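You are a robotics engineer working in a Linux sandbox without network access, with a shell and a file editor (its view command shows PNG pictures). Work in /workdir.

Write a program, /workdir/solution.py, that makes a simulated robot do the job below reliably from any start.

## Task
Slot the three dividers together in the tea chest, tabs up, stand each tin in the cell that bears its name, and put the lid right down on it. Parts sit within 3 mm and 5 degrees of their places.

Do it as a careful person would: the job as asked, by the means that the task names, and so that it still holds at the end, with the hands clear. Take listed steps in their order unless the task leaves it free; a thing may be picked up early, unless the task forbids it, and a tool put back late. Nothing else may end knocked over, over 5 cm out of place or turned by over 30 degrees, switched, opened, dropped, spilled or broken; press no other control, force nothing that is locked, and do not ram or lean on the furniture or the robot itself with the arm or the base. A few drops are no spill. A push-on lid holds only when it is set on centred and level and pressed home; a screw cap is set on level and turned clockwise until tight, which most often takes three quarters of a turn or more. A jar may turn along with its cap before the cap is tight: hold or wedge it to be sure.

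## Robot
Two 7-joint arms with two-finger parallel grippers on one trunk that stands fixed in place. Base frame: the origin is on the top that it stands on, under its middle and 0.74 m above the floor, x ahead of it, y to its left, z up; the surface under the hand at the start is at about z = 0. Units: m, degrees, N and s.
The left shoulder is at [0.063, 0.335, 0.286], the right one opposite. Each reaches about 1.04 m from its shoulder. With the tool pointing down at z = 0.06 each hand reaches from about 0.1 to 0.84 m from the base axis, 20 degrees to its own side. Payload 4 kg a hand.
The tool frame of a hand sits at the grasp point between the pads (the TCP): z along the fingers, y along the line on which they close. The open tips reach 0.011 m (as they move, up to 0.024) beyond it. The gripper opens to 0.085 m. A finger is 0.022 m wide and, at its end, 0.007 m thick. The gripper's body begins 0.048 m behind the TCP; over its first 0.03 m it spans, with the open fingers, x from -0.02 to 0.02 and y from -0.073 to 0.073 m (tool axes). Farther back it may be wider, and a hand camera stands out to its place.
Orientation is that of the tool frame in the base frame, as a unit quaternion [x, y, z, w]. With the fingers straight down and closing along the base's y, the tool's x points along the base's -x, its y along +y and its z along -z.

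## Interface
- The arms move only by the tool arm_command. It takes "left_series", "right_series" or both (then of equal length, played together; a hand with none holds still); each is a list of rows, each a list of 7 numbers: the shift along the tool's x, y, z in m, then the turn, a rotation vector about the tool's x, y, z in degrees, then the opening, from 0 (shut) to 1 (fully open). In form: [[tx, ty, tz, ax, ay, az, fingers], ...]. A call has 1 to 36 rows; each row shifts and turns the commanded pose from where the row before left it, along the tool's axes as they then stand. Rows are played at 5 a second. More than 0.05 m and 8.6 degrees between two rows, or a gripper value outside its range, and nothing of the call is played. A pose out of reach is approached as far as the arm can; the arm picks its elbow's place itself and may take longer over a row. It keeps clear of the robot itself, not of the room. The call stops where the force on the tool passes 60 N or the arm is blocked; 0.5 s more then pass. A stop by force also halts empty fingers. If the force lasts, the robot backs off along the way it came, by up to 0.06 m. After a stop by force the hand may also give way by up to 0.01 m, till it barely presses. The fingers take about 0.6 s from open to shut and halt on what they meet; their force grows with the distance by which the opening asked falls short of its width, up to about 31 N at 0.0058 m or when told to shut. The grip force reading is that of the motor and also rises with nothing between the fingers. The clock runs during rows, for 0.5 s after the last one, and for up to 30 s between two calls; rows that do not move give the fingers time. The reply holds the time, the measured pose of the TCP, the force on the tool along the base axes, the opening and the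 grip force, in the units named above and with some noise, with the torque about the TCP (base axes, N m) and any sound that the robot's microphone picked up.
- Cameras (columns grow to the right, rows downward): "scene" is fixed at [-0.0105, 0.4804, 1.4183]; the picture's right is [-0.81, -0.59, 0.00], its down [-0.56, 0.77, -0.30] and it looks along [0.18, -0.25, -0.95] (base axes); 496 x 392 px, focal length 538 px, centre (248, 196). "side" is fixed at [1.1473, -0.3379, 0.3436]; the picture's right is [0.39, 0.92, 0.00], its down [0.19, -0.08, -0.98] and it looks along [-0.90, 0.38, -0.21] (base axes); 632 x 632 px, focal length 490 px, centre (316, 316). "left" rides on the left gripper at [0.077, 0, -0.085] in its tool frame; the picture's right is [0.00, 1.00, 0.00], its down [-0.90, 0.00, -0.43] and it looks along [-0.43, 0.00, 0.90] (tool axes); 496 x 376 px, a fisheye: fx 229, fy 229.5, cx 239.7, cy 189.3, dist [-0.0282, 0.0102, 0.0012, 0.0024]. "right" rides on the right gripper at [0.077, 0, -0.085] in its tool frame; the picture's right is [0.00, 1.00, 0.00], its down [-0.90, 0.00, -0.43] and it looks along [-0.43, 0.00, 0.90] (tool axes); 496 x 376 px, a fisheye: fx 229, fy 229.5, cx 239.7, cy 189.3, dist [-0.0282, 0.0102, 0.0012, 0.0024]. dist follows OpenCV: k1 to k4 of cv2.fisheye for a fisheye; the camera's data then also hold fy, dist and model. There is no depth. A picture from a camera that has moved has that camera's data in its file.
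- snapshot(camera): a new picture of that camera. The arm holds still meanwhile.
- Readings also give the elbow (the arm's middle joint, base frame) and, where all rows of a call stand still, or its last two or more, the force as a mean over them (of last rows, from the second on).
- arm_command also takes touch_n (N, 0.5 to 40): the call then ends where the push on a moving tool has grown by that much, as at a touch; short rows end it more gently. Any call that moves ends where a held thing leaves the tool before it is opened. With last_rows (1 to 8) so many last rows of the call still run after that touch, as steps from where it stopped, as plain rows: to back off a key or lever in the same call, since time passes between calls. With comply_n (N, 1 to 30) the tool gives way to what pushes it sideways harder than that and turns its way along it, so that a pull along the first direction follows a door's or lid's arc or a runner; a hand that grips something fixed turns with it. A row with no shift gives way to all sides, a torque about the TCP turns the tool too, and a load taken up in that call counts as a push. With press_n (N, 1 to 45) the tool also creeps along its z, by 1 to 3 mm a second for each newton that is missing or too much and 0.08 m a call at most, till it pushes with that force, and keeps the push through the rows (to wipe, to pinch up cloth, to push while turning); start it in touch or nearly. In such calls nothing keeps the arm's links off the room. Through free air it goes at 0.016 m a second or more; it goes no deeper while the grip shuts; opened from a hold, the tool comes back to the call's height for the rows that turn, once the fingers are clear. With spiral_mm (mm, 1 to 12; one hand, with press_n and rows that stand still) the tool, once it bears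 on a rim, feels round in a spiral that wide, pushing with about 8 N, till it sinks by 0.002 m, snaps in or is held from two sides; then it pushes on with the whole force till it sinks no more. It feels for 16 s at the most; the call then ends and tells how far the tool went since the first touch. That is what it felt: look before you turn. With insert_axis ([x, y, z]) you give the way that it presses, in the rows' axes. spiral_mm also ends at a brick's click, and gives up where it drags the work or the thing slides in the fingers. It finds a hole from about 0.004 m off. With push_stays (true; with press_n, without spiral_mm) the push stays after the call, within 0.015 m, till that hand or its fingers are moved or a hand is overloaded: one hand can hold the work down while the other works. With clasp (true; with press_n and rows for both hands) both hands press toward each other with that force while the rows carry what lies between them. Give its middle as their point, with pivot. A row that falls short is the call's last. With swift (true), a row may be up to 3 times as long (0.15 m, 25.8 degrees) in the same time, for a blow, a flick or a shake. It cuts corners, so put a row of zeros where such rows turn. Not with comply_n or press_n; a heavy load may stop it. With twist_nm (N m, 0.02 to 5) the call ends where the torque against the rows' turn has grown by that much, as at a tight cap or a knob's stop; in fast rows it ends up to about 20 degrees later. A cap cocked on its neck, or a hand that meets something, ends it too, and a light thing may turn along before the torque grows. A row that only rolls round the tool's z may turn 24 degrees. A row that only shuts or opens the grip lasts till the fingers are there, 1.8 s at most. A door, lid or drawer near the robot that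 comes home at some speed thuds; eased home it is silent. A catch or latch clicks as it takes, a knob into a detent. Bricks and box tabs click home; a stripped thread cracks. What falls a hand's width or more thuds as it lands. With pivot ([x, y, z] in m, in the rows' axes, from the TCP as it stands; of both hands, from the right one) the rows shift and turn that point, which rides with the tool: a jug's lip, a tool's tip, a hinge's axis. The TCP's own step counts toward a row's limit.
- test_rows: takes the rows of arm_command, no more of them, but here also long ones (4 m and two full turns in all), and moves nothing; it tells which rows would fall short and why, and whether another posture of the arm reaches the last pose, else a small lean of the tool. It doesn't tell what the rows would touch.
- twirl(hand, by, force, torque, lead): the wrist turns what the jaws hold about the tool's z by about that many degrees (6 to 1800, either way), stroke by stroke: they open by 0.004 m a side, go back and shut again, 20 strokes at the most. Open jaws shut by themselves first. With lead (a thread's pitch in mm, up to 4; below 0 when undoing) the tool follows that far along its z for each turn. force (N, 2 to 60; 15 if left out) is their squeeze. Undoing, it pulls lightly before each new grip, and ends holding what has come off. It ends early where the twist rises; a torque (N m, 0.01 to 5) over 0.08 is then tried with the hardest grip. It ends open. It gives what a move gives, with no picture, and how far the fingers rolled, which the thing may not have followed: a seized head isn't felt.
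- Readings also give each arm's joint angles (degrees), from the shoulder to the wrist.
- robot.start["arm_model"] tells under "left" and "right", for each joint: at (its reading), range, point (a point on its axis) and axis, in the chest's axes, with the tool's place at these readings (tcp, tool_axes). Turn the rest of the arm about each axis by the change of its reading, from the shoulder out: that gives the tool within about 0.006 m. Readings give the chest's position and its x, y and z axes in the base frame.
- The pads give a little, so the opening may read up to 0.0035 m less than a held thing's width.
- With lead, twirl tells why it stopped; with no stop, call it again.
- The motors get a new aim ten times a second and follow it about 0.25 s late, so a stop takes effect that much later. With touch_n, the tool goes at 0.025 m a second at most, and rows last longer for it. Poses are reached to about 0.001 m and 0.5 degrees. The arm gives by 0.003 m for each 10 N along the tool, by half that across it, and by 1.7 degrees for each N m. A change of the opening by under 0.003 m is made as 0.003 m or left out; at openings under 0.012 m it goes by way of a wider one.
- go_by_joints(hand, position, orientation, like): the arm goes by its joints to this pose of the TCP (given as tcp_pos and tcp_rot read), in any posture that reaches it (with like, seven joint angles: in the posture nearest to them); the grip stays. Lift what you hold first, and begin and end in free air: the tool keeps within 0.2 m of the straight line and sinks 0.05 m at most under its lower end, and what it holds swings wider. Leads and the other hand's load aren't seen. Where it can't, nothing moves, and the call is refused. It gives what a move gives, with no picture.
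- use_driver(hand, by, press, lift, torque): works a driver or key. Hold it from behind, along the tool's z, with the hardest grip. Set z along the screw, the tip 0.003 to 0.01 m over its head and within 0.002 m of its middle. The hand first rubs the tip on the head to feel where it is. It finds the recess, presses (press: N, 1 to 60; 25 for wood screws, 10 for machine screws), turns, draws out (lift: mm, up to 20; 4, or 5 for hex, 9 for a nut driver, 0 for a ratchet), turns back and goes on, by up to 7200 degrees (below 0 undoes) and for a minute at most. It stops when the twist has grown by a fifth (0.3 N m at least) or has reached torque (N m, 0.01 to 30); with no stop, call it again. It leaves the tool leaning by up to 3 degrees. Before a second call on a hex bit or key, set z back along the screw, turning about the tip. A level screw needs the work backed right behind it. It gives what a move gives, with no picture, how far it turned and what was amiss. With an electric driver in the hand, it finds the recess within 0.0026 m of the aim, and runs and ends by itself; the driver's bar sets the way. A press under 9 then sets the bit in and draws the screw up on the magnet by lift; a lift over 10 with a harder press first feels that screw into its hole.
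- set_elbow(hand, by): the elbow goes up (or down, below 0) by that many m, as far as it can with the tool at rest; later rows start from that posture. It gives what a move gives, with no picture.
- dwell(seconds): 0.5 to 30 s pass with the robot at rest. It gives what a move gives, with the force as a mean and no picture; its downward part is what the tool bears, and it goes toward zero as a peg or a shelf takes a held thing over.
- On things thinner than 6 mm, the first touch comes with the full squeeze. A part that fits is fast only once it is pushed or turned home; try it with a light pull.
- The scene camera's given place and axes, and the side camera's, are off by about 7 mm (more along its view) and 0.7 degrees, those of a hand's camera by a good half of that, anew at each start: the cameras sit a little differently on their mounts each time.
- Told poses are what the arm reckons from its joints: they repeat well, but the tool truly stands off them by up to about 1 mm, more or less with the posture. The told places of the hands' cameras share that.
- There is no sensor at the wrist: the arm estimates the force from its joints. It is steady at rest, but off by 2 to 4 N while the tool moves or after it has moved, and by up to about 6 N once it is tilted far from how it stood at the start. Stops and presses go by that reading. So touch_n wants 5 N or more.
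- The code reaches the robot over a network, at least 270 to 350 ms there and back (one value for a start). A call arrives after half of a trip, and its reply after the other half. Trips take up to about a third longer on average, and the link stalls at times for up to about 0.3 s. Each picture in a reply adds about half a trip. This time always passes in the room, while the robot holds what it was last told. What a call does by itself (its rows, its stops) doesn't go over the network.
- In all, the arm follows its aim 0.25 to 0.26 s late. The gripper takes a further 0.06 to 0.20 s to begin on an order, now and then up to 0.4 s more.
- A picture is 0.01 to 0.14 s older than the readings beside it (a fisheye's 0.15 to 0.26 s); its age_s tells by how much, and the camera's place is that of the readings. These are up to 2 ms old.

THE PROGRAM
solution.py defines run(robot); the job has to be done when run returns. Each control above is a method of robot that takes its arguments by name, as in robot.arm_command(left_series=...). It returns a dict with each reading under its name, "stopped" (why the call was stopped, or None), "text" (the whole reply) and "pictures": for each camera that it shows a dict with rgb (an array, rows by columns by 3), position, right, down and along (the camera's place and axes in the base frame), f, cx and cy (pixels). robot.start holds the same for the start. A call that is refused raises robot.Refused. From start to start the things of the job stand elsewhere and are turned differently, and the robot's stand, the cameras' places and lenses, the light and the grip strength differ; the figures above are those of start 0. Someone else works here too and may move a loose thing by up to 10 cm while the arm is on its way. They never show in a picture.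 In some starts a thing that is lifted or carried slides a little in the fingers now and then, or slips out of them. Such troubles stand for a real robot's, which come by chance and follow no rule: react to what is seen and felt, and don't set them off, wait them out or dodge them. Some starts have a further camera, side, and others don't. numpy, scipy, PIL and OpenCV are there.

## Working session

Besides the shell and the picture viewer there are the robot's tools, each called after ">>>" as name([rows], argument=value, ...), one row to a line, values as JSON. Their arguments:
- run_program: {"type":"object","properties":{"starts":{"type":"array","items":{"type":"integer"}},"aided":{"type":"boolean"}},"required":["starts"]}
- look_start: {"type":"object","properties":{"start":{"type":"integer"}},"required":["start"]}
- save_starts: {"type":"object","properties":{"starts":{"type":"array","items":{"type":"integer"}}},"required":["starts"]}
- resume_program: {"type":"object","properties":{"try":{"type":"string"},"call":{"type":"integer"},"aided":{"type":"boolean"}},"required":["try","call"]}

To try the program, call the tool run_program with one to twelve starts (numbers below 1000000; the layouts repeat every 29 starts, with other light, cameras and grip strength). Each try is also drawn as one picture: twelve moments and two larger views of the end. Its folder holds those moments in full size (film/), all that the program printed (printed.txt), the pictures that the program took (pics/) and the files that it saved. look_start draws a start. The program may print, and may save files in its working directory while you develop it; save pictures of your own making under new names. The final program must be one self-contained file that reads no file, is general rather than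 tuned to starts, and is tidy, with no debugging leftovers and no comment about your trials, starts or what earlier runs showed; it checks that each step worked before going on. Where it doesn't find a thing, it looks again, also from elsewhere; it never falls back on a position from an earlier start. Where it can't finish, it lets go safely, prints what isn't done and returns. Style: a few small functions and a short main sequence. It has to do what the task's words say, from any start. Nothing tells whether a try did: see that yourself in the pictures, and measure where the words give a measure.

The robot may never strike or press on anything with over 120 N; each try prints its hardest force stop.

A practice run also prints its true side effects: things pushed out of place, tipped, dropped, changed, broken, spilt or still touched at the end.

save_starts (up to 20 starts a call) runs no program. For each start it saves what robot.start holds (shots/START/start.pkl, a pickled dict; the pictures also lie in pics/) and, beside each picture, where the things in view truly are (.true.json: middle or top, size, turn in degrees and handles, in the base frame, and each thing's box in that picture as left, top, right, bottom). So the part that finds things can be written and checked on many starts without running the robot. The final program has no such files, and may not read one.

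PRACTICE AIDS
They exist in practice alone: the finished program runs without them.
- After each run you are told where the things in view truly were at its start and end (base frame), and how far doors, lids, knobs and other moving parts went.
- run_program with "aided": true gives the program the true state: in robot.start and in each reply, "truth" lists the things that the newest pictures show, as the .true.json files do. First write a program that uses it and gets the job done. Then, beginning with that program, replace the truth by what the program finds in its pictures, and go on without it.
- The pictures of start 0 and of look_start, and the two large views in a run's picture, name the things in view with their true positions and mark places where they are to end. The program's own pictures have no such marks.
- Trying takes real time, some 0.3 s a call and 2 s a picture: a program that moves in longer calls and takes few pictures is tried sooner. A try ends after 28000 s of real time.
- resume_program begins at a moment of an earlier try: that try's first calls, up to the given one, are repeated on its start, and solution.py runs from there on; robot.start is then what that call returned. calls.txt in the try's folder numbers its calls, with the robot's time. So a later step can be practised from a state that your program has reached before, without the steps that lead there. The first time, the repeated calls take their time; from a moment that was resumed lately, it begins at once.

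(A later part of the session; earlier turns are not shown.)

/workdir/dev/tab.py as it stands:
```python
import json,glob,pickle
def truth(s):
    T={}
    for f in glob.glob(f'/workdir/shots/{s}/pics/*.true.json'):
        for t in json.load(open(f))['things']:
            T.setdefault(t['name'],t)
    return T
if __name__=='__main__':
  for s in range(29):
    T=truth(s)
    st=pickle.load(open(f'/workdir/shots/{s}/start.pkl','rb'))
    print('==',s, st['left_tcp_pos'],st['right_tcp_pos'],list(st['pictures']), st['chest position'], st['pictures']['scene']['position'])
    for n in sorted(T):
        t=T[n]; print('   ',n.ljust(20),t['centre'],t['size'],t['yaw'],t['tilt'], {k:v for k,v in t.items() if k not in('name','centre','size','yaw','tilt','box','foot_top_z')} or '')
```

```bash
cd /workdir; python3 dev/tab.py | tail -n +231 | cut -c1-120; cat > dev/plotlay.py <<'E'
import sys; sys.path.insert(0,'/workdir/dev')
from tab import truth
import numpy as np, cv2
W=[]
for s in range(30):
    im=np.full((200,330,3),255,np.uint8)
    if s<29:
      P=lambda p:(int(165-p[1]*230),int(170-p[0]*230))
      for n,t in truth(s).items():
        a=np.radians(t['yaw']);R=np.array([[np.cos(a),-np.sin(a)],[np.sin(a),np.cos(a)]])
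        c=np.array([[1,1],[1,-1],[-1,-1],[-1,1]])*np.array(t['size'][:2])/2@R.T+t['centre'][:2]
        cv2.polylines(im,[np.array([P(p) for p in c])],True,(0,0,200) if 'tin' in n else (0,0,0))
      for y in(.33,-.33): cv2.circle(im,P((.06,y)),11,(200,0,0))
      cv2.circle(im,P((0,0)),5,(200,0,0))
      cv2.putText(im,str(s),(2,15),0,.5,(0,0,0))
      cv2.rectangle(im,(0,0),(329,199),(0,0,0))
    W.append(im)
cv2.imwrite('/workdir/dev/lay.png',np.vstack([np.hstack(W[i*5:i*5+5]) for i in range(6)]))
E
python3 dev/plotlay.py
```

```text
    lemon tin            [0.276, 0.095, 0.031] [0.034, 0.05, 0.062] 79.0 0 
    long divider         [0.269, -0.213, 0.035] [0.207, 0.005, 0.058] 152.0 0 
    middle tab divider   [0.228, -0.293, 0.035] [0.124, 0.005, 0.058] 152.0 0 
    mint tin             [0.277, 0.373, 0.031] [0.034, 0.05, 0.062] 99.0 0 
    rooibos tin          [0.22, 0.266, 0.031] [0.062, 0.05, 0.062] 145.0 0 
    tea chest            [0.227, -0.036, 0.027] [0.222, 0.139, 0.054] -168.0 0 
    tea chest lid        [0.294, -0.456, 0.028] [0.222, 0.139, 0.056] -18.0 0 
    twin tab divider     [0.248, -0.253, 0.035] [0.124, 0.005, 0.058] 152.0 0 
== 18 [0.537, 0.0805, 0.3101] [0.5048, -0.357, 0.3013] ['scene', 'right', 'left', 'side'] [-0.0002, -0.0001, 0.2859] [0.
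    assam tin            [0.325, -0.348, 0.031] [0.062, 0.05, 0.062] -76.0 0 
    breakfast tin        [0.246, -0.423, 0.031] [0.076, 0.05, 0.062] -80.0 0 
    divider stand        [0.35, 0.195, 0.011] [0.13, 0.11, 0.022] -77.0 0 
    earl grey tin        [0.417, -0.249, 0.031] [0.076, 0.05, 0.062] 72.0 0 
    lemon tin            [0.253, -0.215, 0.031] [0.034, 0.05, 0.062] -62.0 0 
    long divider         [0.36, 0.151, 0.035] [0.207, 0.005, 0.058] 13.0 0 
    middle tab divider   [0.34, 0.239, 0.035] [0.124, 0.005, 0.058] 13.0 0 
    mint tin             [0.466, -0.46, 0.031] [0.034, 0.05, 0.062] -152.0 0 
    mug                  [0.59, -0.6, 0.048] [0.116, 0.078, 0.095] 40.0 0 {'handles': [[0.631, -0.566, 0.056]]}
    rooibos tin          [0.47, -0.364, 0.031] [0.062, 0.05, 0.062] 112.0 0 
    tea chest            [0.279, 0.001, 0.027] [0.222, 0.139, 0.054] -176.0 0 
    tea chest lid        [0.346, 0.369, 0.028] [0.222, 0.139, 0.056] -5.0 0 
    twin tab divider     [0.35, 0.195, 0.035] [0.124, 0.005, 0.058] 13.0 0 
== 19 [0.4581, 0.2929, 0.3351] [0.4266, -0.1717, 0.2882] ['scene', 'right', 'left', 'side'] [-0.0002, 0.0003, 0.2857] [-
    assam tin            [0.336, 0.27, 0.031] [0.062, 0.05, 0.062] 74.0 0 
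    breakfast tin        [0.439, 0.443, 0.031] [0.076, 0.05, 0.062] -29.0 0 
    divider stand        [0.23, -0.209, 0.011] [0.13, 0.11, 0.022] 104.0 0 
    earl grey tin        [0.193, 0.251, 0.031] [0.076, 0.05, 0.062] 76.0 0 
    lemon tin            [0.396, 0.155, 0.031] [0.034, 0.05, 0.062] -123.0 0 
    long divider         [0.22, -0.165, 0.035] [0.207, 0.005, 0.058] -166.0 0 
    middle tab divider   [0.241, -0.253, 0.035] [0.124, 0.005, 0.058] -166.0 0 
    mint tin             [0.353, 0.397, 0.031] [0.034, 0.05, 0.062] 90.0 0 
    rooibos tin          [0.22, 0.359, 0.031] [0.062, 0.05, 0.062] 143.0 0 
    tea chest            [0.395, 0.005, 0.027] [0.222, 0.139, 0.054] -170.0 0 
    tea chest lid        [0.398, -0.449, 0.028] [0.222, 0.139, 0.056] 146.0 0 
    twin tab divider     [0.23, -0.209, 0.035] [0.124, 0.005, 0.058] -166.0 0 
== 20 [0.409, 0.212, 0.2819] [0.3643, -0.0925, 0.3438] ['scene', 'right', 'left', 'side'] [0.0002, 0.0, 0.2859] [-0.0744
    assam tin            [0.374, 0.349, 0.031] [0.062, 0.05, 0.062] 38.0 0 
    breakfast tin        [0.542, 0.291, 0.031] [0.076, 0.05, 0.062] 31.0 0 
    divider stand        [0.29, -0.213, 0.011] [0.13, 0.11, 0.022] 93.0 0 
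    earl grey tin        [0.116, 0.109, 0.031] [0.076, 0.05, 0.062] -120.0 0 
    lemon tin            [0.31, 0.262, 0.031] [0.034, 0.05, 0.062] -119.0 0 
    long divider         [0.287, -0.168, 0.035] [0.207, 0.005, 0.058] -177.0 0 
    middle tab divider   [0.293, -0.258, 0.035] [0.124, 0.005, 0.058] -177.0 0 
    mint tin             [0.409, 0.464, 0.031] [0.034, 0.05, 0.062] 96.0 0 
    rooibos tin          [0.19, 0.243, 0.031] [0.062, 0.05, 0.062] -162.0 0 
    tea chest            [0.329, -0.006, 0.027] [0.222, 0.139, 0.054] 78.0 0 
    tea chest lid        [0.35, -0.434, 0.028] [0.222, 0.139, 0.056] 28.0 0 
    twin tab divider     [0.29, -0.213, 0.035] [0.124, 0.005, 0.058] -177.0 0 
== 21 [0.4188, 0.1895, 0.3186] [0.4455, -0.1146, 0.3265] ['scene', 'right', 'left', 'side'] [-0.0001, 0.0, 0.2858] [-0.0
    assam tin            [0.252, -0.248, 0.031] [0.062, 0.05, 0.062] -103.0 0 
    breakfast tin        [0.126, -0.229, 0.031] [0.076, 0.05, 0.062] 81.0 0 
    divider stand        [0.302, 0.286, 0.011] [0.13, 0.11, 0.022] -92.0 0 
    earl grey tin        [0.373, -0.164, 0.031] [0.076, 0.05, 0.062] -120.0 0 
    lemon tin            [0.226, -0.135, 0.031] [0.034, 0.05, 0.062] -137.0 0 
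    long divider         [0.301, 0.241, 0.035] [0.207, 0.005, 0.058] -2.0 0 
    middle tab divider   [0.304, 0.331, 0.035] [0.124, 0.005, 0.058] -2.0 0 
    mint tin             [0.231, -0.379, 0.031] [0.034, 0.05, 0.062] 35.0 0 
    rooibos tin          [0.448, -0.326, 0.031] [0.062, 0.05, 0.062] 2.0 0 
    tea chest            [0.268, 0.062, 0.027] [0.222, 0.139, 0.054] -153.0 0 
    tea chest lid        [0.49, 0.395, 0.028] [0.222, 0.139, 0.056] 85.0 0 
    twin tab divider     [0.302, 0.286, 0.035] [0.124, 0.005, 0.058] -2.0 0 
== 22 [0.4393, 0.3197, 0.2673] [0.4386, -0.1392, 0.2707] ['scene', 'right', 'left', 'side'] [-0.0, -0.0001, 0.2858] [0.1
    assam tin            [0.378, 0.318, 0.031] [0.062, 0.05, 0.062] 11.0 0 
    breakfast tin        [0.391, 0.461, 0.031] [0.076, 0.05, 0.062] 112.0 0 
    divider stand        [0.422, -0.17, 0.011] [0.13, 0.11, 0.022] 99.0 0 
    earl grey tin        [0.212, 0.225, 0.031] [0.076, 0.05, 0.062] 132.0 0 
    lemon tin            [0.456, 0.125, 0.031] [0.034, 0.05, 0.062] 78.0 0 
    long divider         [0.415, -0.126, 0.035] [0.207, 0.005, 0.058] -171.0 0 
    middle tab divider   [0.429, -0.215, 0.035] [0.124, 0.005, 0.058] -171.0 0 
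    mint tin             [0.234, 0.478, 0.031] [0.034, 0.05, 0.062] 119.0 0 
    rooibos tin          [0.222, 0.333, 0.031] [0.062, 0.05, 0.062] -90.0 0 
    tea chest            [0.333, 0.044, 0.027] [0.222, 0.139, 0.054] 92.0 0 
    tea chest lid        [0.434, -0.398, 0.028] [0.222, 0.139, 0.056] -63.0 0 
    twin tab divider     [0.422, -0.17, 0.035] [0.124, 0.005, 0.058] -171.0 0 
== 23 [0.4546, 0.0687, 0.2797] [0.5276, -0.3925, 0.3035] ['scene', 'right', 'left', 'side'] [-0.0, 0.0001, 0.2859] [-0.0
    assam tin            [0.333, -0.272, 0.031] [0.062, 0.05, 0.062] 169.0 0 
    breakfast tin        [0.192, -0.432, 0.031] [0.076, 0.05, 0.062] 78.0 0 
    divider stand        [0.326, 0.16, 0.011] [0.13, 0.11, 0.022] -95.0 0 
    earl grey tin        [0.481, -0.208, 0.031] [0.076, 0.05, 0.062] 55.0 0 
    lemon tin            [0.208, -0.235, 0.031] [0.034, 0.05, 0.062] 145.0 0 
    long divider         [0.323, 0.115, 0.035] [0.207, 0.005, 0.058] -5.0 0 
    middle tab divider   [0.33, 0.205, 0.035] [0.124, 0.005, 0.058] -5.0 0 
    mint tin             [0.536, -0.404, 0.031] [0.034, 0.05, 0.062] 8.0 0 
    mug                  [0.59, -0.6, 0.048] [0.116, 0.078, 0.095] 40.0 0 {'handles': [[0.631, -0.566, 0.056]]}
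    rooibos tin          [0.304, -0.382, 0.031] [0.062, 0.05, 0.062] -8.0 0 
    tea chest            [0.364, -0.039, 0.027] [0.222, 0.139, 0.054] 176.0 0 
    tea chest lid        [0.331, 0.374, 0.028] [0.222, 0.139, 0.056] -101.0 0 
    twin tab divider     [0.326, 0.16, 0.035] [0.124, 0.005, 0.058] -5.0 0 
== 24 [0.3965, 0.2339, 0.3559] [0.4403, -0.131, 0.2933] ['scene', 'right', 'left', 'side'] [0.0, -0.0002, 0.2859] [0.086
    assam tin            [0.409, 0.342, 0.031] [0.062, 0.05, 0.062] 24.0 0 
    breakfast tin        [0.298, 0.429, 0.031] [0.076, 0.05, 0.062] -40.0 0 
    divider stand        [0.363, -0.211, 0.011] [0.13, 0.11, 0.022] 90.0 0 
    earl grey tin        [0.164, 0.104, 0.031] [0.076, 0.05, 0.062] 9.0 0 
    lemon tin            [0.251, 0.194, 0.031] [0.034, 0.05, 0.062] 142.0 0 
    long divider         [0.363, -0.166, 0.035] [0.207, 0.005, 0.058] 180.0 0 
    middle tab divider   [0.363, -0.256, 0.035] [0.124, 0.005, 0.058] 180.0 0 
    mint tin             [0.162, 0.375, 0.031] [0.034, 0.05, 0.062] 67.0 0 
    rooibos tin          [0.122, 0.201, 0.031] [0.062, 0.05, 0.062] 0.0 0 
    tea chest            [0.307, -0.011, 0.027] [0.222, 0.139, 0.054] 86.0 0 
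    tea chest lid        [0.407, -0.395, 0.028] [0.222, 0.139, 0.056] -163.0 0 
    twin tab divider     [0.363, -0.211, 0.035] [0.124, 0.005, 0.058] 180.0 0 
== 25 [0.4951, 0.4018, 0.3311] [0.3708, -0.0586, 0.3104] ['scene', 'right', 'left', 'side'] [0.0002, -0.0001, 0.2859] [ 
    assam tin            [0.279, 0.262, 0.031] [0.062, 0.05, 0.062] 35.0 0 
    breakfast tin        [0.488, 0.533, 0.031] [0.076, 0.05, 0.062] -138.0 0 
    divider stand        [0.357, -0.168, 0.011] [0.13, 0.11, 0.022] 112.0 0 
    earl grey tin        [0.151, 0.184, 0.031] [0.076, 0.05, 0.062] 39.0 0 
    lemon tin            [0.439, 0.23, 0.031] [0.034, 0.05, 0.062] -11.0 0 
    long divider         [0.34, -0.127, 0.035] [0.207, 0.005, 0.058] -158.0 0 
    middle tab divider   [0.374, -0.21, 0.035] [0.124, 0.005, 0.058] -158.0 0 
    mint tin             [0.371, 0.346, 0.031] [0.034, 0.05, 0.062] -125.0 0 
    rooibos tin          [0.19, 0.392, 0.031] [0.062, 0.05, 0.062] 33.0 0 
    tea chest            [0.387, 0.076, 0.027] [0.222, 0.139, 0.054] -6.0 0 
    tea chest lid        [0.378, -0.372, 0.028] [0.222, 0.139, 0.056] -160.0 0 
    twin tab divider     [0.357, -0.168, 0.035] [0.124, 0.005, 0.058] -158.0 0 
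== 26 [0.4721, 0.5657, 0.2973] [0.4584, -0.0334, 0.2577] ['scene', 'right', 'left', 'side'] [0.0001, -0.0, 0.286] [0.575
    assam tin            [0.272, -0.184, 0.031] [0.062, 0.05, 0.062] -105.0 0 
    breakfast tin        [0.149, -0.232, 0.031] [0.076, 0.05, 0.062] -116.0 0 
    divider stand        [0.406, 0.385, 0.011] [0.13, 0.11, 0.022] -89.0 0 
    earl grey tin        [0.549, 0.107, 0.031] [0.076, 0.05, 0.062] -63.0 0 
    lemon tin            [0.184, -0.021, 0.031] [0.034, 0.05, 0.062] -3.0 0 
    long divider         [0.407, 0.34, 0.035] [0.207, 0.005, 0.058] 1.0 0 
    middle tab divider   [0.405, 0.43, 0.035] [0.124, 0.005, 0.058] 1.0 0 
    mint tin             [0.526, -0.167, 0.031] [0.034, 0.05, 0.062] 104.0 0 
    mug                  [0.59, 0.7, 0.048] [0.116, 0.078, 0.095] 40.0 0 {'handles': [[0.631, 0.734, 0.056]]}
    rooibos tin          [0.484, 0.001, 0.031] [0.062, 0.05, 0.062] -94.0 0 
    tea chest            [0.313, 0.142, 0.027] [0.222, 0.139, 0.054] -85.0 0 
    tea chest lid        [0.288, 0.599, 0.028] [0.222, 0.139, 0.056] -119.0 0 
    twin tab divider     [0.406, 0.385, 0.035] [0.124, 0.005, 0.058] 1.0 0 
== 27 [0.3679, 0.0803, 0.3422] [0.4531, -0.3006, 0.2807] ['scene', 'right', 'left', 'side'] [0.0001, -0.0001, 0.2858] [0
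    assam tin            [0.261, -0.294, 0.031] [0.062, 0.05, 0.062] 88.0 0 
    breakfast tin        [0.173, -0.35, 0.031] [0.076, 0.05, 0.062] 57.0 0 
    divider stand        [0.445, 0.151, 0.011] [0.13, 0.11, 0.022] -81.0 0 
    earl grey tin        [0.449, -0.17, 0.031] [0.076, 0.05, 0.062] 8.0 0 
    lemon tin            [0.3, -0.197, 0.031] [0.034, 0.05, 0.062] 99.0 0 
    long divider         [0.452, 0.107, 0.035] [0.207, 0.005, 0.058] 9.0 0 
    middle tab divider   [0.439, 0.196, 0.035] [0.124, 0.005, 0.058] 9.0 0 
    mint tin             [0.524, -0.408, 0.031] [0.034, 0.05, 0.062] 4.0 0 
    mug                  [0.59, -0.6, 0.048] [0.116, 0.078, 0.095] 40.0 0 {'handles': [[0.631, -0.566, 0.056]]}
    rooibos tin          [0.418, -0.277, 0.031] [0.062, 0.05, 0.062] 131.0 0 
    tea chest            [0.384, -0.03, 0.027] [0.222, 0.139, 0.054] 4.0 0 
    tea chest lid        [0.386, 0.407, 0.028] [0.222, 0.139, 0.056] -177.0 0 
    twin tab divider     [0.445, 0.151, 0.035] [0.124, 0.005, 0.058] 9.0 0 
== 28 [0.4002, 0.226, 0.3206] [0.4332, -0.1557, 0.2611] ['scene', 'right', 'left', 'side'] [-0.0, 0.0, 0.2858] [0.2144 0
    assam tin            [0.25, -0.25, 0.031] [0.062, 0.05, 0.062] 32.0 0 
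    breakfast tin        [0.25, -0.408, 0.031] [0.076, 0.05, 0.062] -169.0 0 
    divider stand        [0.275, 0.272, 0.011] [0.13, 0.11, 0.022] -87.0 0 
    earl grey tin        [0.536, 0.011, 0.031] [0.076, 0.05, 0.062] -65.0 0 
    lemon tin            [0.17, -0.016, 0.031] [0.034, 0.05, 0.062] 20.0 0 
    long divider         [0.277, 0.227, 0.035] [0.207, 0.005, 0.058] 3.0 0 
    middle tab divider   [0.273, 0.317, 0.035] [0.124, 0.005, 0.058] 3.0 0 
    mint tin             [0.353, -0.33, 0.031] [0.034, 0.05, 0.062] -58.0 0 
    mug                  [0.59, -0.5, 0.048] [0.116, 0.078, 0.095] 40.0 0 {'handles': [[0.631, -0.466, 0.056]]}
    rooibos tin          [0.488, -0.288, 0.031] [0.062, 0.05, 0.062] -145.0 0 
    tea chest            [0.332, 0.059, 0.027] [0.222, 0.139, 0.054] -89.0 0 
    tea chest lid        [0.233, 0.499, 0.028] [0.222, 0.139, 0.056] -70.0 0 
    twin tab divider     [0.275, 0.272, 0.035] [0.124, 0.005, 0.058] 3.0 0 
```

View /workdir/dev/lay.png

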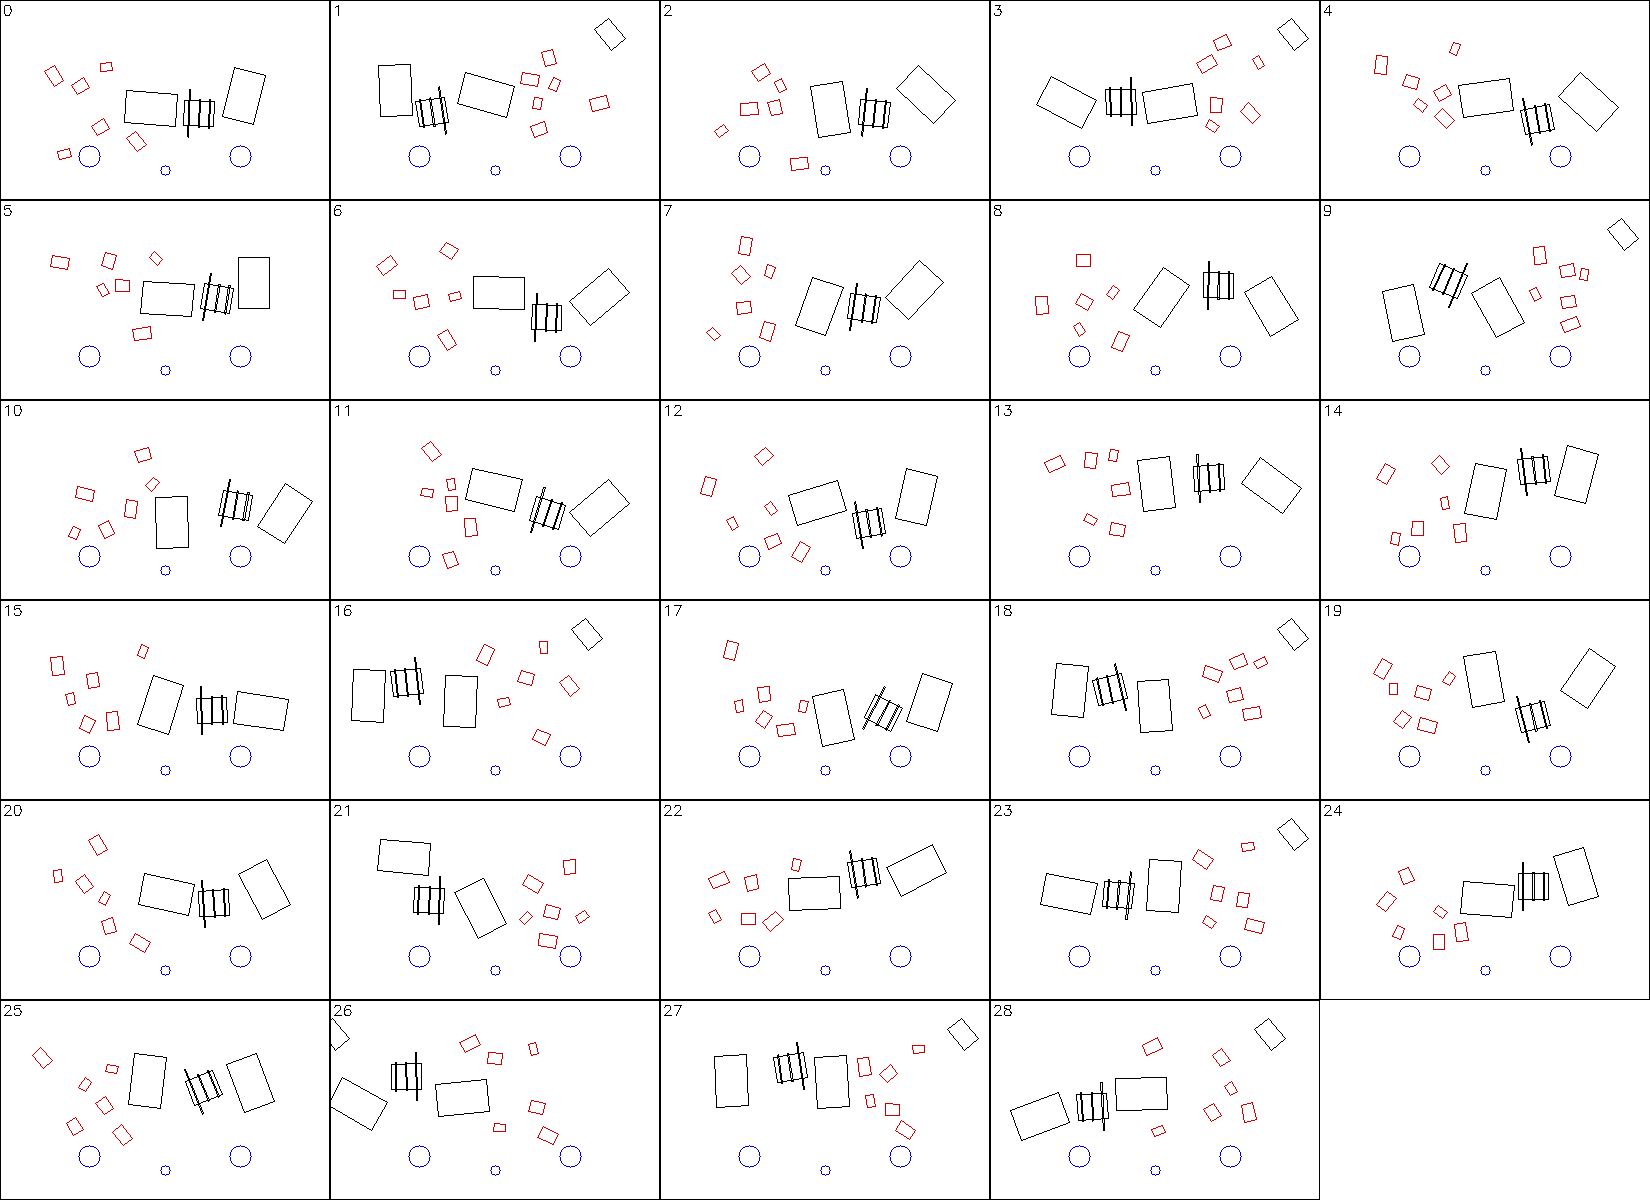

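```bash
cd /workdir; cat > dev/base.py <<'E'
import pickle
import numpy as np
import cv2
from scipy.spatial.transform import Rotation as Rot

def down(yaw, pitch=0.0, roll=0.0):
    """tool pointing down; yaw = heading of the tool's -x."""
    return Rot.from_euler('z', yaw, degrees=True) * Rot.from_quat([0, 1, 0, 0]) * Rot.from_euler('yx', [pitch, roll], degrees=True)

class Arm:
    def __init__(s, robot, side):
        s.robot, s.side = robot, side
        s.r = robot.start
        s.p = np.array(s.r[side + '_tcp_pos']); s.R = Rot.from_quat(s.r[side + '_tcp_rot'])
        s.g = min(1.0, s.r[side + '_width'] / .085)
    def rows(s, p, R, g, step=0.04, ang=8):
        n = int(max(1, np.ceil(np.linalg.norm(p - s.p) / step), np.ceil(np.degrees((s.R.inv() * R).magnitude()) / ang)))
        rv = (s.R.inv() * R).as_rotvec() / n
        out = []
        for i in range(n):
            Ri = s.R * Rot.from_rotvec(rv * i)
            out.append([float(v) for v in (*Ri.inv().apply((p - s.p) / n), *np.degrees(rv), g)])
        return out
    def go(s, p=None, R=None, g=None, step=0.04, ang=8, hold=0, **kw):
        p = s.p if p is None else np.array(p, float); R = s.R if R is None else R; g = s.g if g is None else g
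        rows = s.rows(p, R, g, step, ang) + [[0,0,0,0,0,0,g]] * hold
        for i in range(0, len(rows), 36):
            s.r = s.robot.arm_command(**{s.side + '_series': rows[i:i + 36]}, **kw)
            if s.r['stopped']: break
        s.p, s.R, s.g = p, R, g
        m = np.array(s.r[s.side + '_tcp_pos']); Rm = Rot.from_quat(s.r[s.side + '_tcp_rot'])
        print(s.side, 'go', np.round(p, 4), 'err mm', np.round((m - p) * 1e3, 1), 'deg', np.round(np.degrees((Rm * R.inv()).as_rotvec()), 2), 'F', s.r[s.side + '_contact_force'], 'w', s.r[s.side + '_width'], s.r['stopped'], list(s.r.get('pictures', {})), 't', s.r['t'])
        if s.r['stopped']: s.p, s.R = m, Rm
        return s.r
E
cp dev/base.py solution.py; cat >> solution.py <<'E'

def run(robot):
    T = {t['name']: t for t in robot.start['truth']} if isinstance(robot.start['truth'], list) else robot.start['truth']
    print(T)
    print([m for m in dir(robot) if not m.startswith('_')])
    R = Arm(robot, 'right'); L = Arm(robot, 'left')
    shots = []
    def snap(a):
        r = robot.snapshot(camera=a.side); shots.append(r); 
        if len(shots) == 1: print(r['text']); print(r.keys())
    R.go([0.30, 0.061, 0.16], down(0)); print(R.r['text']); snap(R)
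    R.go([0.30, 0.061, 0.09], down(0)); snap(R)
    R.go([0.267, 0.061, 0.09], down(0)); snap(R)
    R.go([0.267, 0.061, 0.09], down(86)); snap(R)
    R.go([0.267, 0.01, 0.09], down(86)); snap(R)
    R.go([0.267, 0.11, 0.09], down(86)); snap(R)
    R.go([0.246, -0.149, 0.12], down(86)); snap(R)
    R.go([0.246, -0.149, 0.09], down(86)); snap(R)
    R.go([0.246, -0.21, 0.09], down(86)); snap(R)
    R.go([0.246, -0.26, 0.05+0.04], down(86, -20)); snap(R)
    R.go([0.246, -0.149, 0.12], down(0)); snap(R)
    R.go([0.246, -0.149, 0.09], down(0)); snap(R)
    R.go([0.246, -0.149, 0.09], down(-90)); snap(R)
    R.go([0.246, -0.10, 0.09], down(-90)); snap(R)
    R.go([0.246, -0.04, 0.09], down(-90, -20)); snap(R)
    R.go([0.322, -0.343, 0.15], down(-14)); snap(R)
    R.go([0.322, -0.343, 0.09], down(-14)); snap(R)
    R.go([0.322, -0.343, 0.09], down(76)); snap(R)
    L.go([0.364, 0.367, 0.15], down(0)); snap(L)
    L.go([0.364, 0.367, 0.09], down(31)); snap(L)
    L.go([0.447, 0.256, 0.09], down(4)); snap(L)
    pickle.dump(shots, open('shots.pkl', 'wb'))
E
```

```text
(no output)
```

>>> run_program(starts=[0], aided=true)

```text
start 0: the program ran to its end; ended at 53 s after 42 calls; force stops 0; side effects: none; picture: runs/004_start0/film.png
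truly, at the start (base frame, m): tea chest middle [0.267, 0.061, 0.027], turned 86.0 degrees; mint tin middle [0.07, 0.437, 0.031], turned -166.0 degrees; assam tin middle [0.364, 0.367, 0.031], turned 121.0 degrees; earl grey tin middle [0.124, 0.124, 0.031], turned -140.0 degrees; lemon tin middle [0.447, 0.256, 0.031], turned -176.0 degrees; rooibos tin middle [0.186, 0.281, 0.031], turned -58.0 degrees; breakfast tin middle [0.409, 0.481, 0.031], turned -148.0 degrees; twin tab divider middle [0.246, -0.149, 0.035], turned 178.0 degrees; long divider middle [0.247, -0.104, 0.035], turned 178.0 degrees; middle tab divider middle [0.244, -0.194, 0.035], turned 178.0 degrees; tea chest lid middle [0.322, -0.343, 0.028], turned 166.0 degrees; divider stand middle [0.246, -0.149, 0.011], turned 88.0 degrees
truly, at the end (base frame, m): tea chest middle [0.302, 0.157, 0.027], turned 71.0 degrees; mint tin middle [0.07, 0.437, 0.031], turned -166.0 degrees; assam tin middle [0.364, 0.367, 0.031], turned 121.0 degrees; earl grey tin middle [0.124, 0.124, 0.031], turned -140.0 degrees; lemon tin middle [0.447, 0.256, 0.031], turned -176.0 degrees; rooibos tin middle [0.186, 0.281, 0.031], turned -58.0 degrees; breakfast tin middle [0.409, 0.481, 0.031], turned -148.0 degrees; twin tab divider middle [0.255, -0.041, 0.035], turned 157.0 degrees; long divider middle [0.274, 0.002, 0.035], turned 157.0 degrees; middle tab divider middle [0.242, -0.084, 0.035], turned 157.0 degrees; tea chest lid middle [0.322, -0.343, 0.028], turned 166.0 degrees; divider stand middle [0.255, -0.039, 0.011], turned 67.0 degrees; mug middle [0.01, -0.5, 0.048], turned -140.0 degrees
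n', 'truth', 'pictures'])
right go [0.3   0.061 0.09 ] err mm [ 0.2  0.5 -0.4] deg [ 0.11  0.   -0.11] F [-0.1, -2.0, 0.1] w 0.0852 None [] t 3.5
right go [0.267 0.061 0.09 ] err mm [-0.1  0.  -0.1] deg [ 0.11 -0.11  0.  ] F [0.3, -0.2, -1.1] w 0.0852 None [] t 5.2
right go [0.267 0.061 0.09 ] err mm [0.  0.3 0.4] deg [0.   0.   0.19] F [-1.2, -0.2, -1.8] w 0.0852 None [] t 8.8
right go [0.267 0.01  0.09 ] err mm [0.2 0.1 0.1] deg [ 0.16 -0.01  0.11] F [-1.7, 1.6, -3.6] w 0.0852 None [] t 10.5
right go [0.267 0.11  0.09 ] err mm [-0.2  0.9 -0.3] deg [-0.08  0.08  0.11] F [-1.1, -1.1, -0.8] w 0.0852 None [] t 12.7
right go [ 0.246 -0.149  0.12 ] err mm [0.1 0.6 0.2] deg [ 0.24 -0.09  0.11] F [-0.8, -0.2, -1.2] w 0.0852 None [] t 15.6
right go [ 0.246 -0.149  0.09 ] err mm [-0.4  0.2 -0.3] deg [0.01 0.16 0.11] F [-1.8, 0.6, -0.8] w 0.0852 None [] t 17.2
right go [ 0.246 -0.21   0.09 ] err mm [-0.3  1.1 -0.4] deg [ 0.16 -0.01  0.11] F [-0.1, 1.5, -1.2] w 0.0852 None [] t 19.1
right go [ 0.246 -0.26   0.09 ] err mm [ 0.9 39.6  0.7] deg [-15.41   1.38   0.16] F [-1.1, 1.0, -0.7] w 0.0852 None [] t 20.9
right go [ 0.246 -0.149  0.12 ] err mm [  1.8  44.5 -30.2] deg [-15.63   1.49  -0.11] F [-1.7, -2.1, -2.1] w 0.0852 None [] t 24.4
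right go [ 0.246 -0.149  0.09 ] err mm [  0.5  36.1 -29.3] deg [-15.63   1.61   0.  ] F [-0.8, 0.8, -1.1] w 0.0852 None [] t 26.1
right go [ 0.246 -0.149  0.09 ] err mm [  0.2  34.7 -28.6] deg [-15.37   1.38   0.08] F [-1.3, -2.9, 0.1] w 0.0852 None [] t 30.0
right go [ 0.246 -0.1    0.09 ] err mm [  0.1  33.3 -41.2] deg [-15.53   1.38   0.24] F [-1.1, -5.0, 0.5] w 0.0852 None [] t 31.8
right go [ 0.246 -0.04   0.09 ] err mm [  3.1  30.1 -44.9] deg [-14.31  -0.69  -0.62] F [-0.4, -12.8, 29.0] w 0.0868 None [] t 34.0
right go [ 0.322 -0.343  0.15 ] err mm [ 3.2 59.8 19. ] deg [-15.37   1.19   0.09] F [-2.5, 0.5, -2.2] w 0.0852 None [] t 38.3
right go [ 0.322 -0.343  0.09 ] err mm [ 2.2 42.9 21.4] deg [-15.36   1.19  -0.02] F [-1.2, 0.2, -1.2] w 0.0852 None [] t 40.8
right go [ 0.322 -0.343  0.09 ] err mm [ 2.4 42.8 21.1] deg [-15.48   1.33   0.31] F [-1.6, 0.8, -0.8] w 0.0852 None [] t 44.6
left go [0.364 0.367 0.15 ] err mm [-0.5  0.3  0.7] deg [ 0.   -0.11  0.  ] F [0.9, 0.4, 1.0] w 0.0852 None [] t 47.2
left go [0.364 0.367 0.09 ] err mm [-0.4  1.1  0.2] deg [0.22 0.06 0.1 ] F [-2.4, 0.0, 1.3] w 0.0852 None [] t 49.4
left go [0.447 0.256 0.09 ] err mm [-0.2  1.5  0.2] deg [0.11 0.23 0.13] F [-0.1, -0.1, 0.6] w 0.0852 None [] t 52.4
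```

```bash
cd /workdir; ls runs/004_start0 runs/004_start0/pics | head -70; head -c 5000 runs/004_start0/printed.txt | tail -c 3300; cat runs/004_start0/calls.txt | cut -c1-200 | head -50
```

```text
runs/004_start0:
calls.txt
film
film.png
pics
printed.txt
shots.pkl
solution.py

runs/004_start0/pics:
000_left.json
000_left.png
000_right.json
000_right.png
000_scene.json
000_scene.png
000_side.json
000_side.png
002_right.json
002_right.png
004_right.json
004_right.png
007_right.json
007_right.png
009_right.json
009_right.png
012_right.json
012_right.png
014_right.json
014_right.png
017_right.json
017_right.png
019_right.json
019_right.png
021_right.json
021_right.png
024_right.json
024_right.png
026_right.json
026_right.png
029_right.json
029_right.png
031_right.json
031_right.png
034_right.json
034_right.png
036_right.json
036_right.png
039_right.json
039_right.png
041_right.json
041_right.png
044_right.json
044_right.png
046_left.json
046_left.png
048_left.json
048_left.png
051_left.json
051_left.png
'yaw': 166.0, 'tilt': 0, 'foot_top_z': [0.0, 0.056]}, 'divider stand': {'name': 'divider stand', 'centre': [0.246, -0.149, 0.011], 'size': [0.13, 0.11, 0.022], 'yaw': 88.0, 'tilt': 0, 'foot_top_z': [0.0, 0.022]}}
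['Refused', 'start']
right go [0.3   0.061 0.16 ] err mm [-0.2  0.4 -0.4] deg [0. 0. 0.] F [-1.3, -0.7, -1.2] w 0.0852 None [] t 1.7
t: 1.7
left_tcp_pos: [0.5078, 0.3682, 0.2892]
left_tcp_rot: [0.0, 1.0, 0.0, 0.0]
left_contact_force: [0.2, 0.1, 0.3]
left_ft_torque: [-0.01, 0.06, 0.02]
left_width: 0.0852
left_gripper_force: 0.1
left_joint angles: [29.1, 25.3, 52.0, 86.1, -20.1, 78.4, -155.7]
left_elbow: [0.225, 0.247, 0.6639]
right_tcp_pos: [0.2998, 0.0614, 0.1596]
right_tcp_rot: [0.0, 1.0, 0.0, 0.0]
right_contact_force: [-1.3, -0.7, -1.2]
right_ft_torque: [-0.04, -0.07, 0.12]
right_width: 0.0852
right_gripper_force: 0.2
right_joint angles: [54.2, 29.3, -6.1, 96.7, 3.6, 54.1, 118.3]
right_elbow: [0.1852, -0.167, 0.653]
right joints allow a turn about the tool's z of: [350.0, -110.0]
chest position: [-0.0, 0.0001, 0.2859]
chest axes: [[1.0, 0.0, 0.0], [0.0, 1.0, 0.0], [0.0, 0.0, 1.0]]
taken
dict_keys(['stopped', 'text', 'taken', 'truth', 'pictures'])
right go [0.3   0.061 0.09 ] err mm [ 0.2  0.5 -0.4] deg [ 0.11  0.   -0.11] F [-0.1, -2.0, 0.1] w 0.0852 None [] t 3.5
right go [0.267 0.061 0.09 ] err mm [-0.1  0.  -0.1] deg [ 0.11 -0.11  0.  ] F [0.3, -0.2, -1.1] w 0.0852 None [] t 5.2
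right go [0.267 0.061 0.09 ] err mm [0.  0.3 0.4] deg [0.   0.   0.19] F [-1.2, -0.2, -1.8] w 0.0852 None [] t 8.8
right go [0.267 0.01  0.09 ] err mm [0.2 0.1 0.1] deg [ 0.16 -0.01  0.11] F [-1.7, 1.6, -3.6] w 0.0852 None [] t 10.5
right go [0.267 0.11  0.09 ] err mm [-0.2  0.9 -0.3] deg [-0.08  0.08  0.11] F [-1.1, -1.1, -0.8] w 0.0852 None [] t 12.7
right go [ 0.246 -0.149  0.12 ] err mm [0.1 0.6 0.2] deg [ 0.24 -0.09  0.11] F [-0.8, -0.2, -1.2] w 0.0852 None [] t 15.6
right go [ 0.246 -0.149  0.09 ] err mm [-0.4  0.2 -0.3] deg [0.01 0.16 0.11] F [-1.8, 0.6, -0.8] w 0.0852 None [] t 17.2
right go [ 0.246 -0.21   0.09 ] err mm [-0.3  1.1 -0.4] deg [ 0.16 -0.01  0.11] F [-0.1, 1.5, -1.2] w 0.0852 None [] t 19.1
right go [ 0.246 -0.26   0.09 ] err mm [ 0.9 39.6  0.7] deg [-15.41   1.38   0.16] F [-1.1, 1.0, -0.7] w 0.0852 None [] t 20.9
right go [ 0.246 -0.149  0.12 ] err mm [  1.8  44.5 -30.2] deg [-15.63   1.49  -0.11] F [-1.7, -2.1, -2.1] w 0.0852 None [] t 24.4
right go [ 0.246 -0.149  0.09 ] err mm [  0.5  36.1 -29.3] deg [-15.63   1.61   0.  ] F [-0.8, 0.8, -1.1] w 0.0852 None [] t 26.1
right go [ 0.246 -0.149  0.09 ] err mm [  0.2  34.7 -28.6] deg [-15.37   1.38   0.08] F [-1.3, -2.9, 0.1] w 0.0852 None [] t 30.0
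right go [ 0.246 -0.1    0.09 ] err mm [  0.1  33.3 -41.2] deg [-15.53   1.38   0.24] F [-1.1, -5.0, 0.5] w 0.0852 None [] t 31.8
right go [ 0.246 -0.04   0.09 ] err mm [  3.1  30.1 -44.9] deg [-14.31  -0.69  -0.62] F [-0.4, -12.8, 29.0] w 0.0868 None [] t 34.0
right go [ 0.322 -0.343  0.15 ] err mm [ 3.2 59.8 19. ] deg [-15.37   1.19   0.09] F [-2.5, 0.5, -2.2] w 0.0852 None [] t 38.3
right go [ 0.322 -0.343  0.09 ] err mm [ 2.2 42.9 21.4] deg [-15.36   1.19  -0.02] F [-1.2, 0.2, -1.2] w 0.0852 None [] t 40.8
right go [ 0.322 -0.343  0.09 ] err mm [ 2.4 42.8 21.1] deg [-15.48   1.33   0.31] F [-1.6, 0.8, -0.8] w 0.0852 None [] t 44.6
l1 1.7 s arm_command
2 2.0 s snapshot
3 3.5 s arm_command
4 3.9 s snapshot
5 5.2 s arm_command
6 5.5 s snapshot
7 8.8 s arm_command
8 9.1 s snapshot
9 10.5 s arm_command
10 11.0 s snapshot
11 12.7 s arm_command
12 13.0 s snapshot
13 15.6 s arm_command
14 16.0 s snapshot
15 17.2 s arm_command
16 17.6 s snapshot
17 19.1 s arm_command
18 19.4 s snapshot
19 20.9 s arm_command
20 21.2 s snapshot
21 24.4 s arm_command
22 24.8 s snapshot
23 26.1 s arm_command
24 26.5 s snapshot
25 30.0 s arm_command
26 30.4 s snapshot
27 31.8 s arm_command
28 32.2 s snapshot
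29 34.0 s arm_command
30 34.4 s snapshot
31 38.3 s arm_command
32 38.6 s snapshot
33 40.8 s arm_command
34 41.1 s snapshot
35 44.6 s arm_command
36 45.0 s snapshot
37 47.2 s arm_command
38 47.5 s snapshot
39 49.4 s arm_command
40 49.8 s snapshot
41 52.4 s arm_command
42 52.7 s snapshot
```

View /workdir/runs/004_start0/film.png

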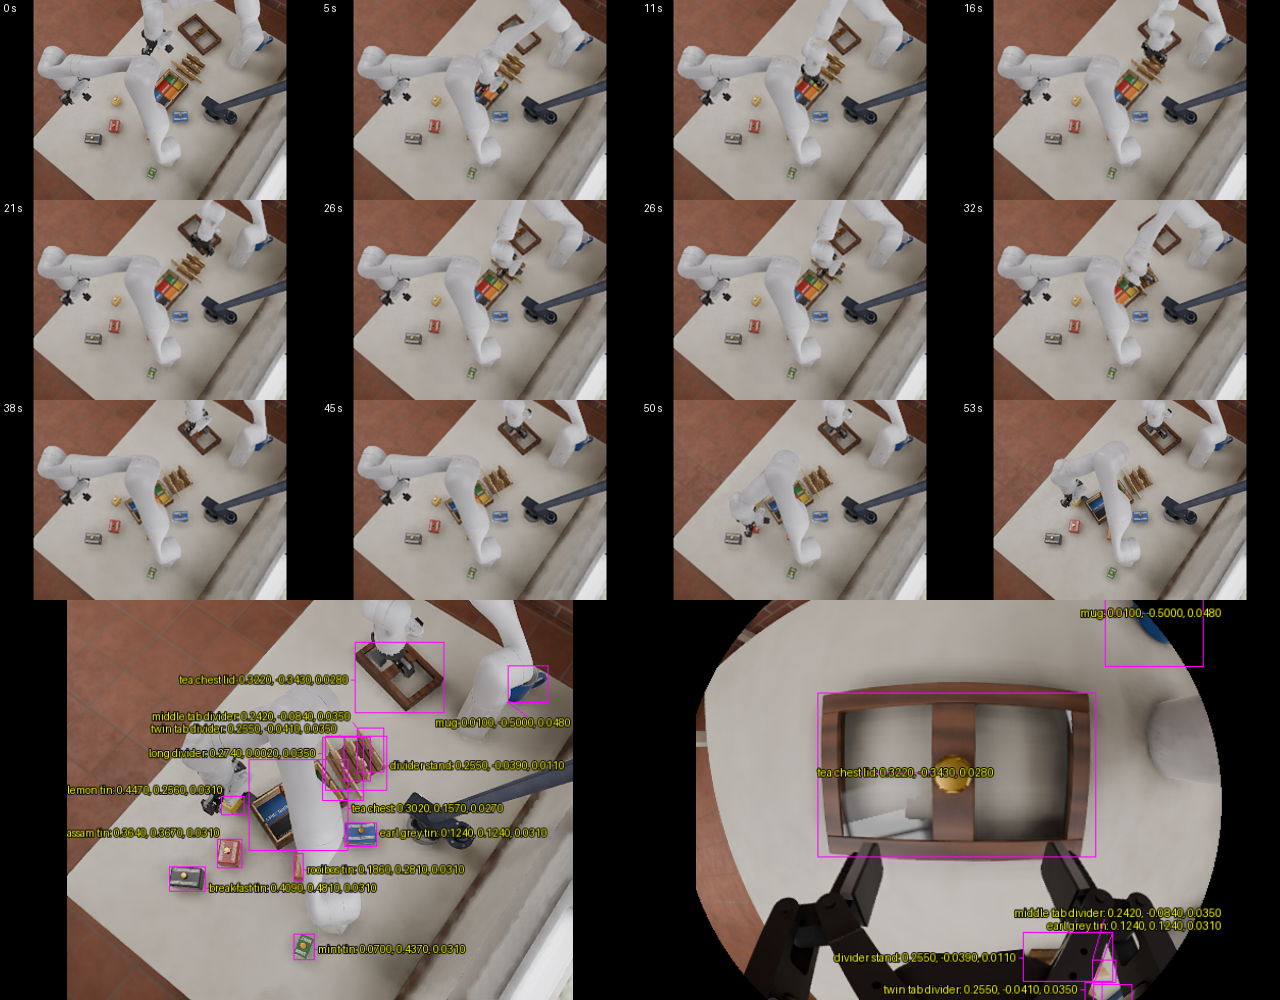

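```bash
cd /workdir; cat > dev/mont.py <<'E'
import sys,cv2,numpy as np
out,cols,sc=sys.argv[1],int(sys.argv[2]),float(sys.argv[3])
ims=[cv2.imread(f) for f in sys.argv[4:]]
h,w=ims[0].shape[:2]
ims=[cv2.resize(i,(int(w*sc),int(h*sc)),interpolation=cv2.INTER_CUBIC if sc>1 else cv2.INTER_AREA) for i in ims]
while len(ims)%cols: ims.append(np.zeros_like(ims[0]))
cv2.imwrite(out,np.vstack([np.hstack(ims[i:i+cols]) for i in range(0,len(ims),cols)]))
E
P=runs/004_start0/pics; python3 dev/mont.py dev/m1.png 2 2 $P/004_right.png $P/009_right.png $P/012_right.png $P/014_right.png;  python3 dev/mont.py dev/m2.png 2 2 $P/019_right.png $P/021_right.png $P/026_right.png $P/031_right.png
```

```text
(no output)
```

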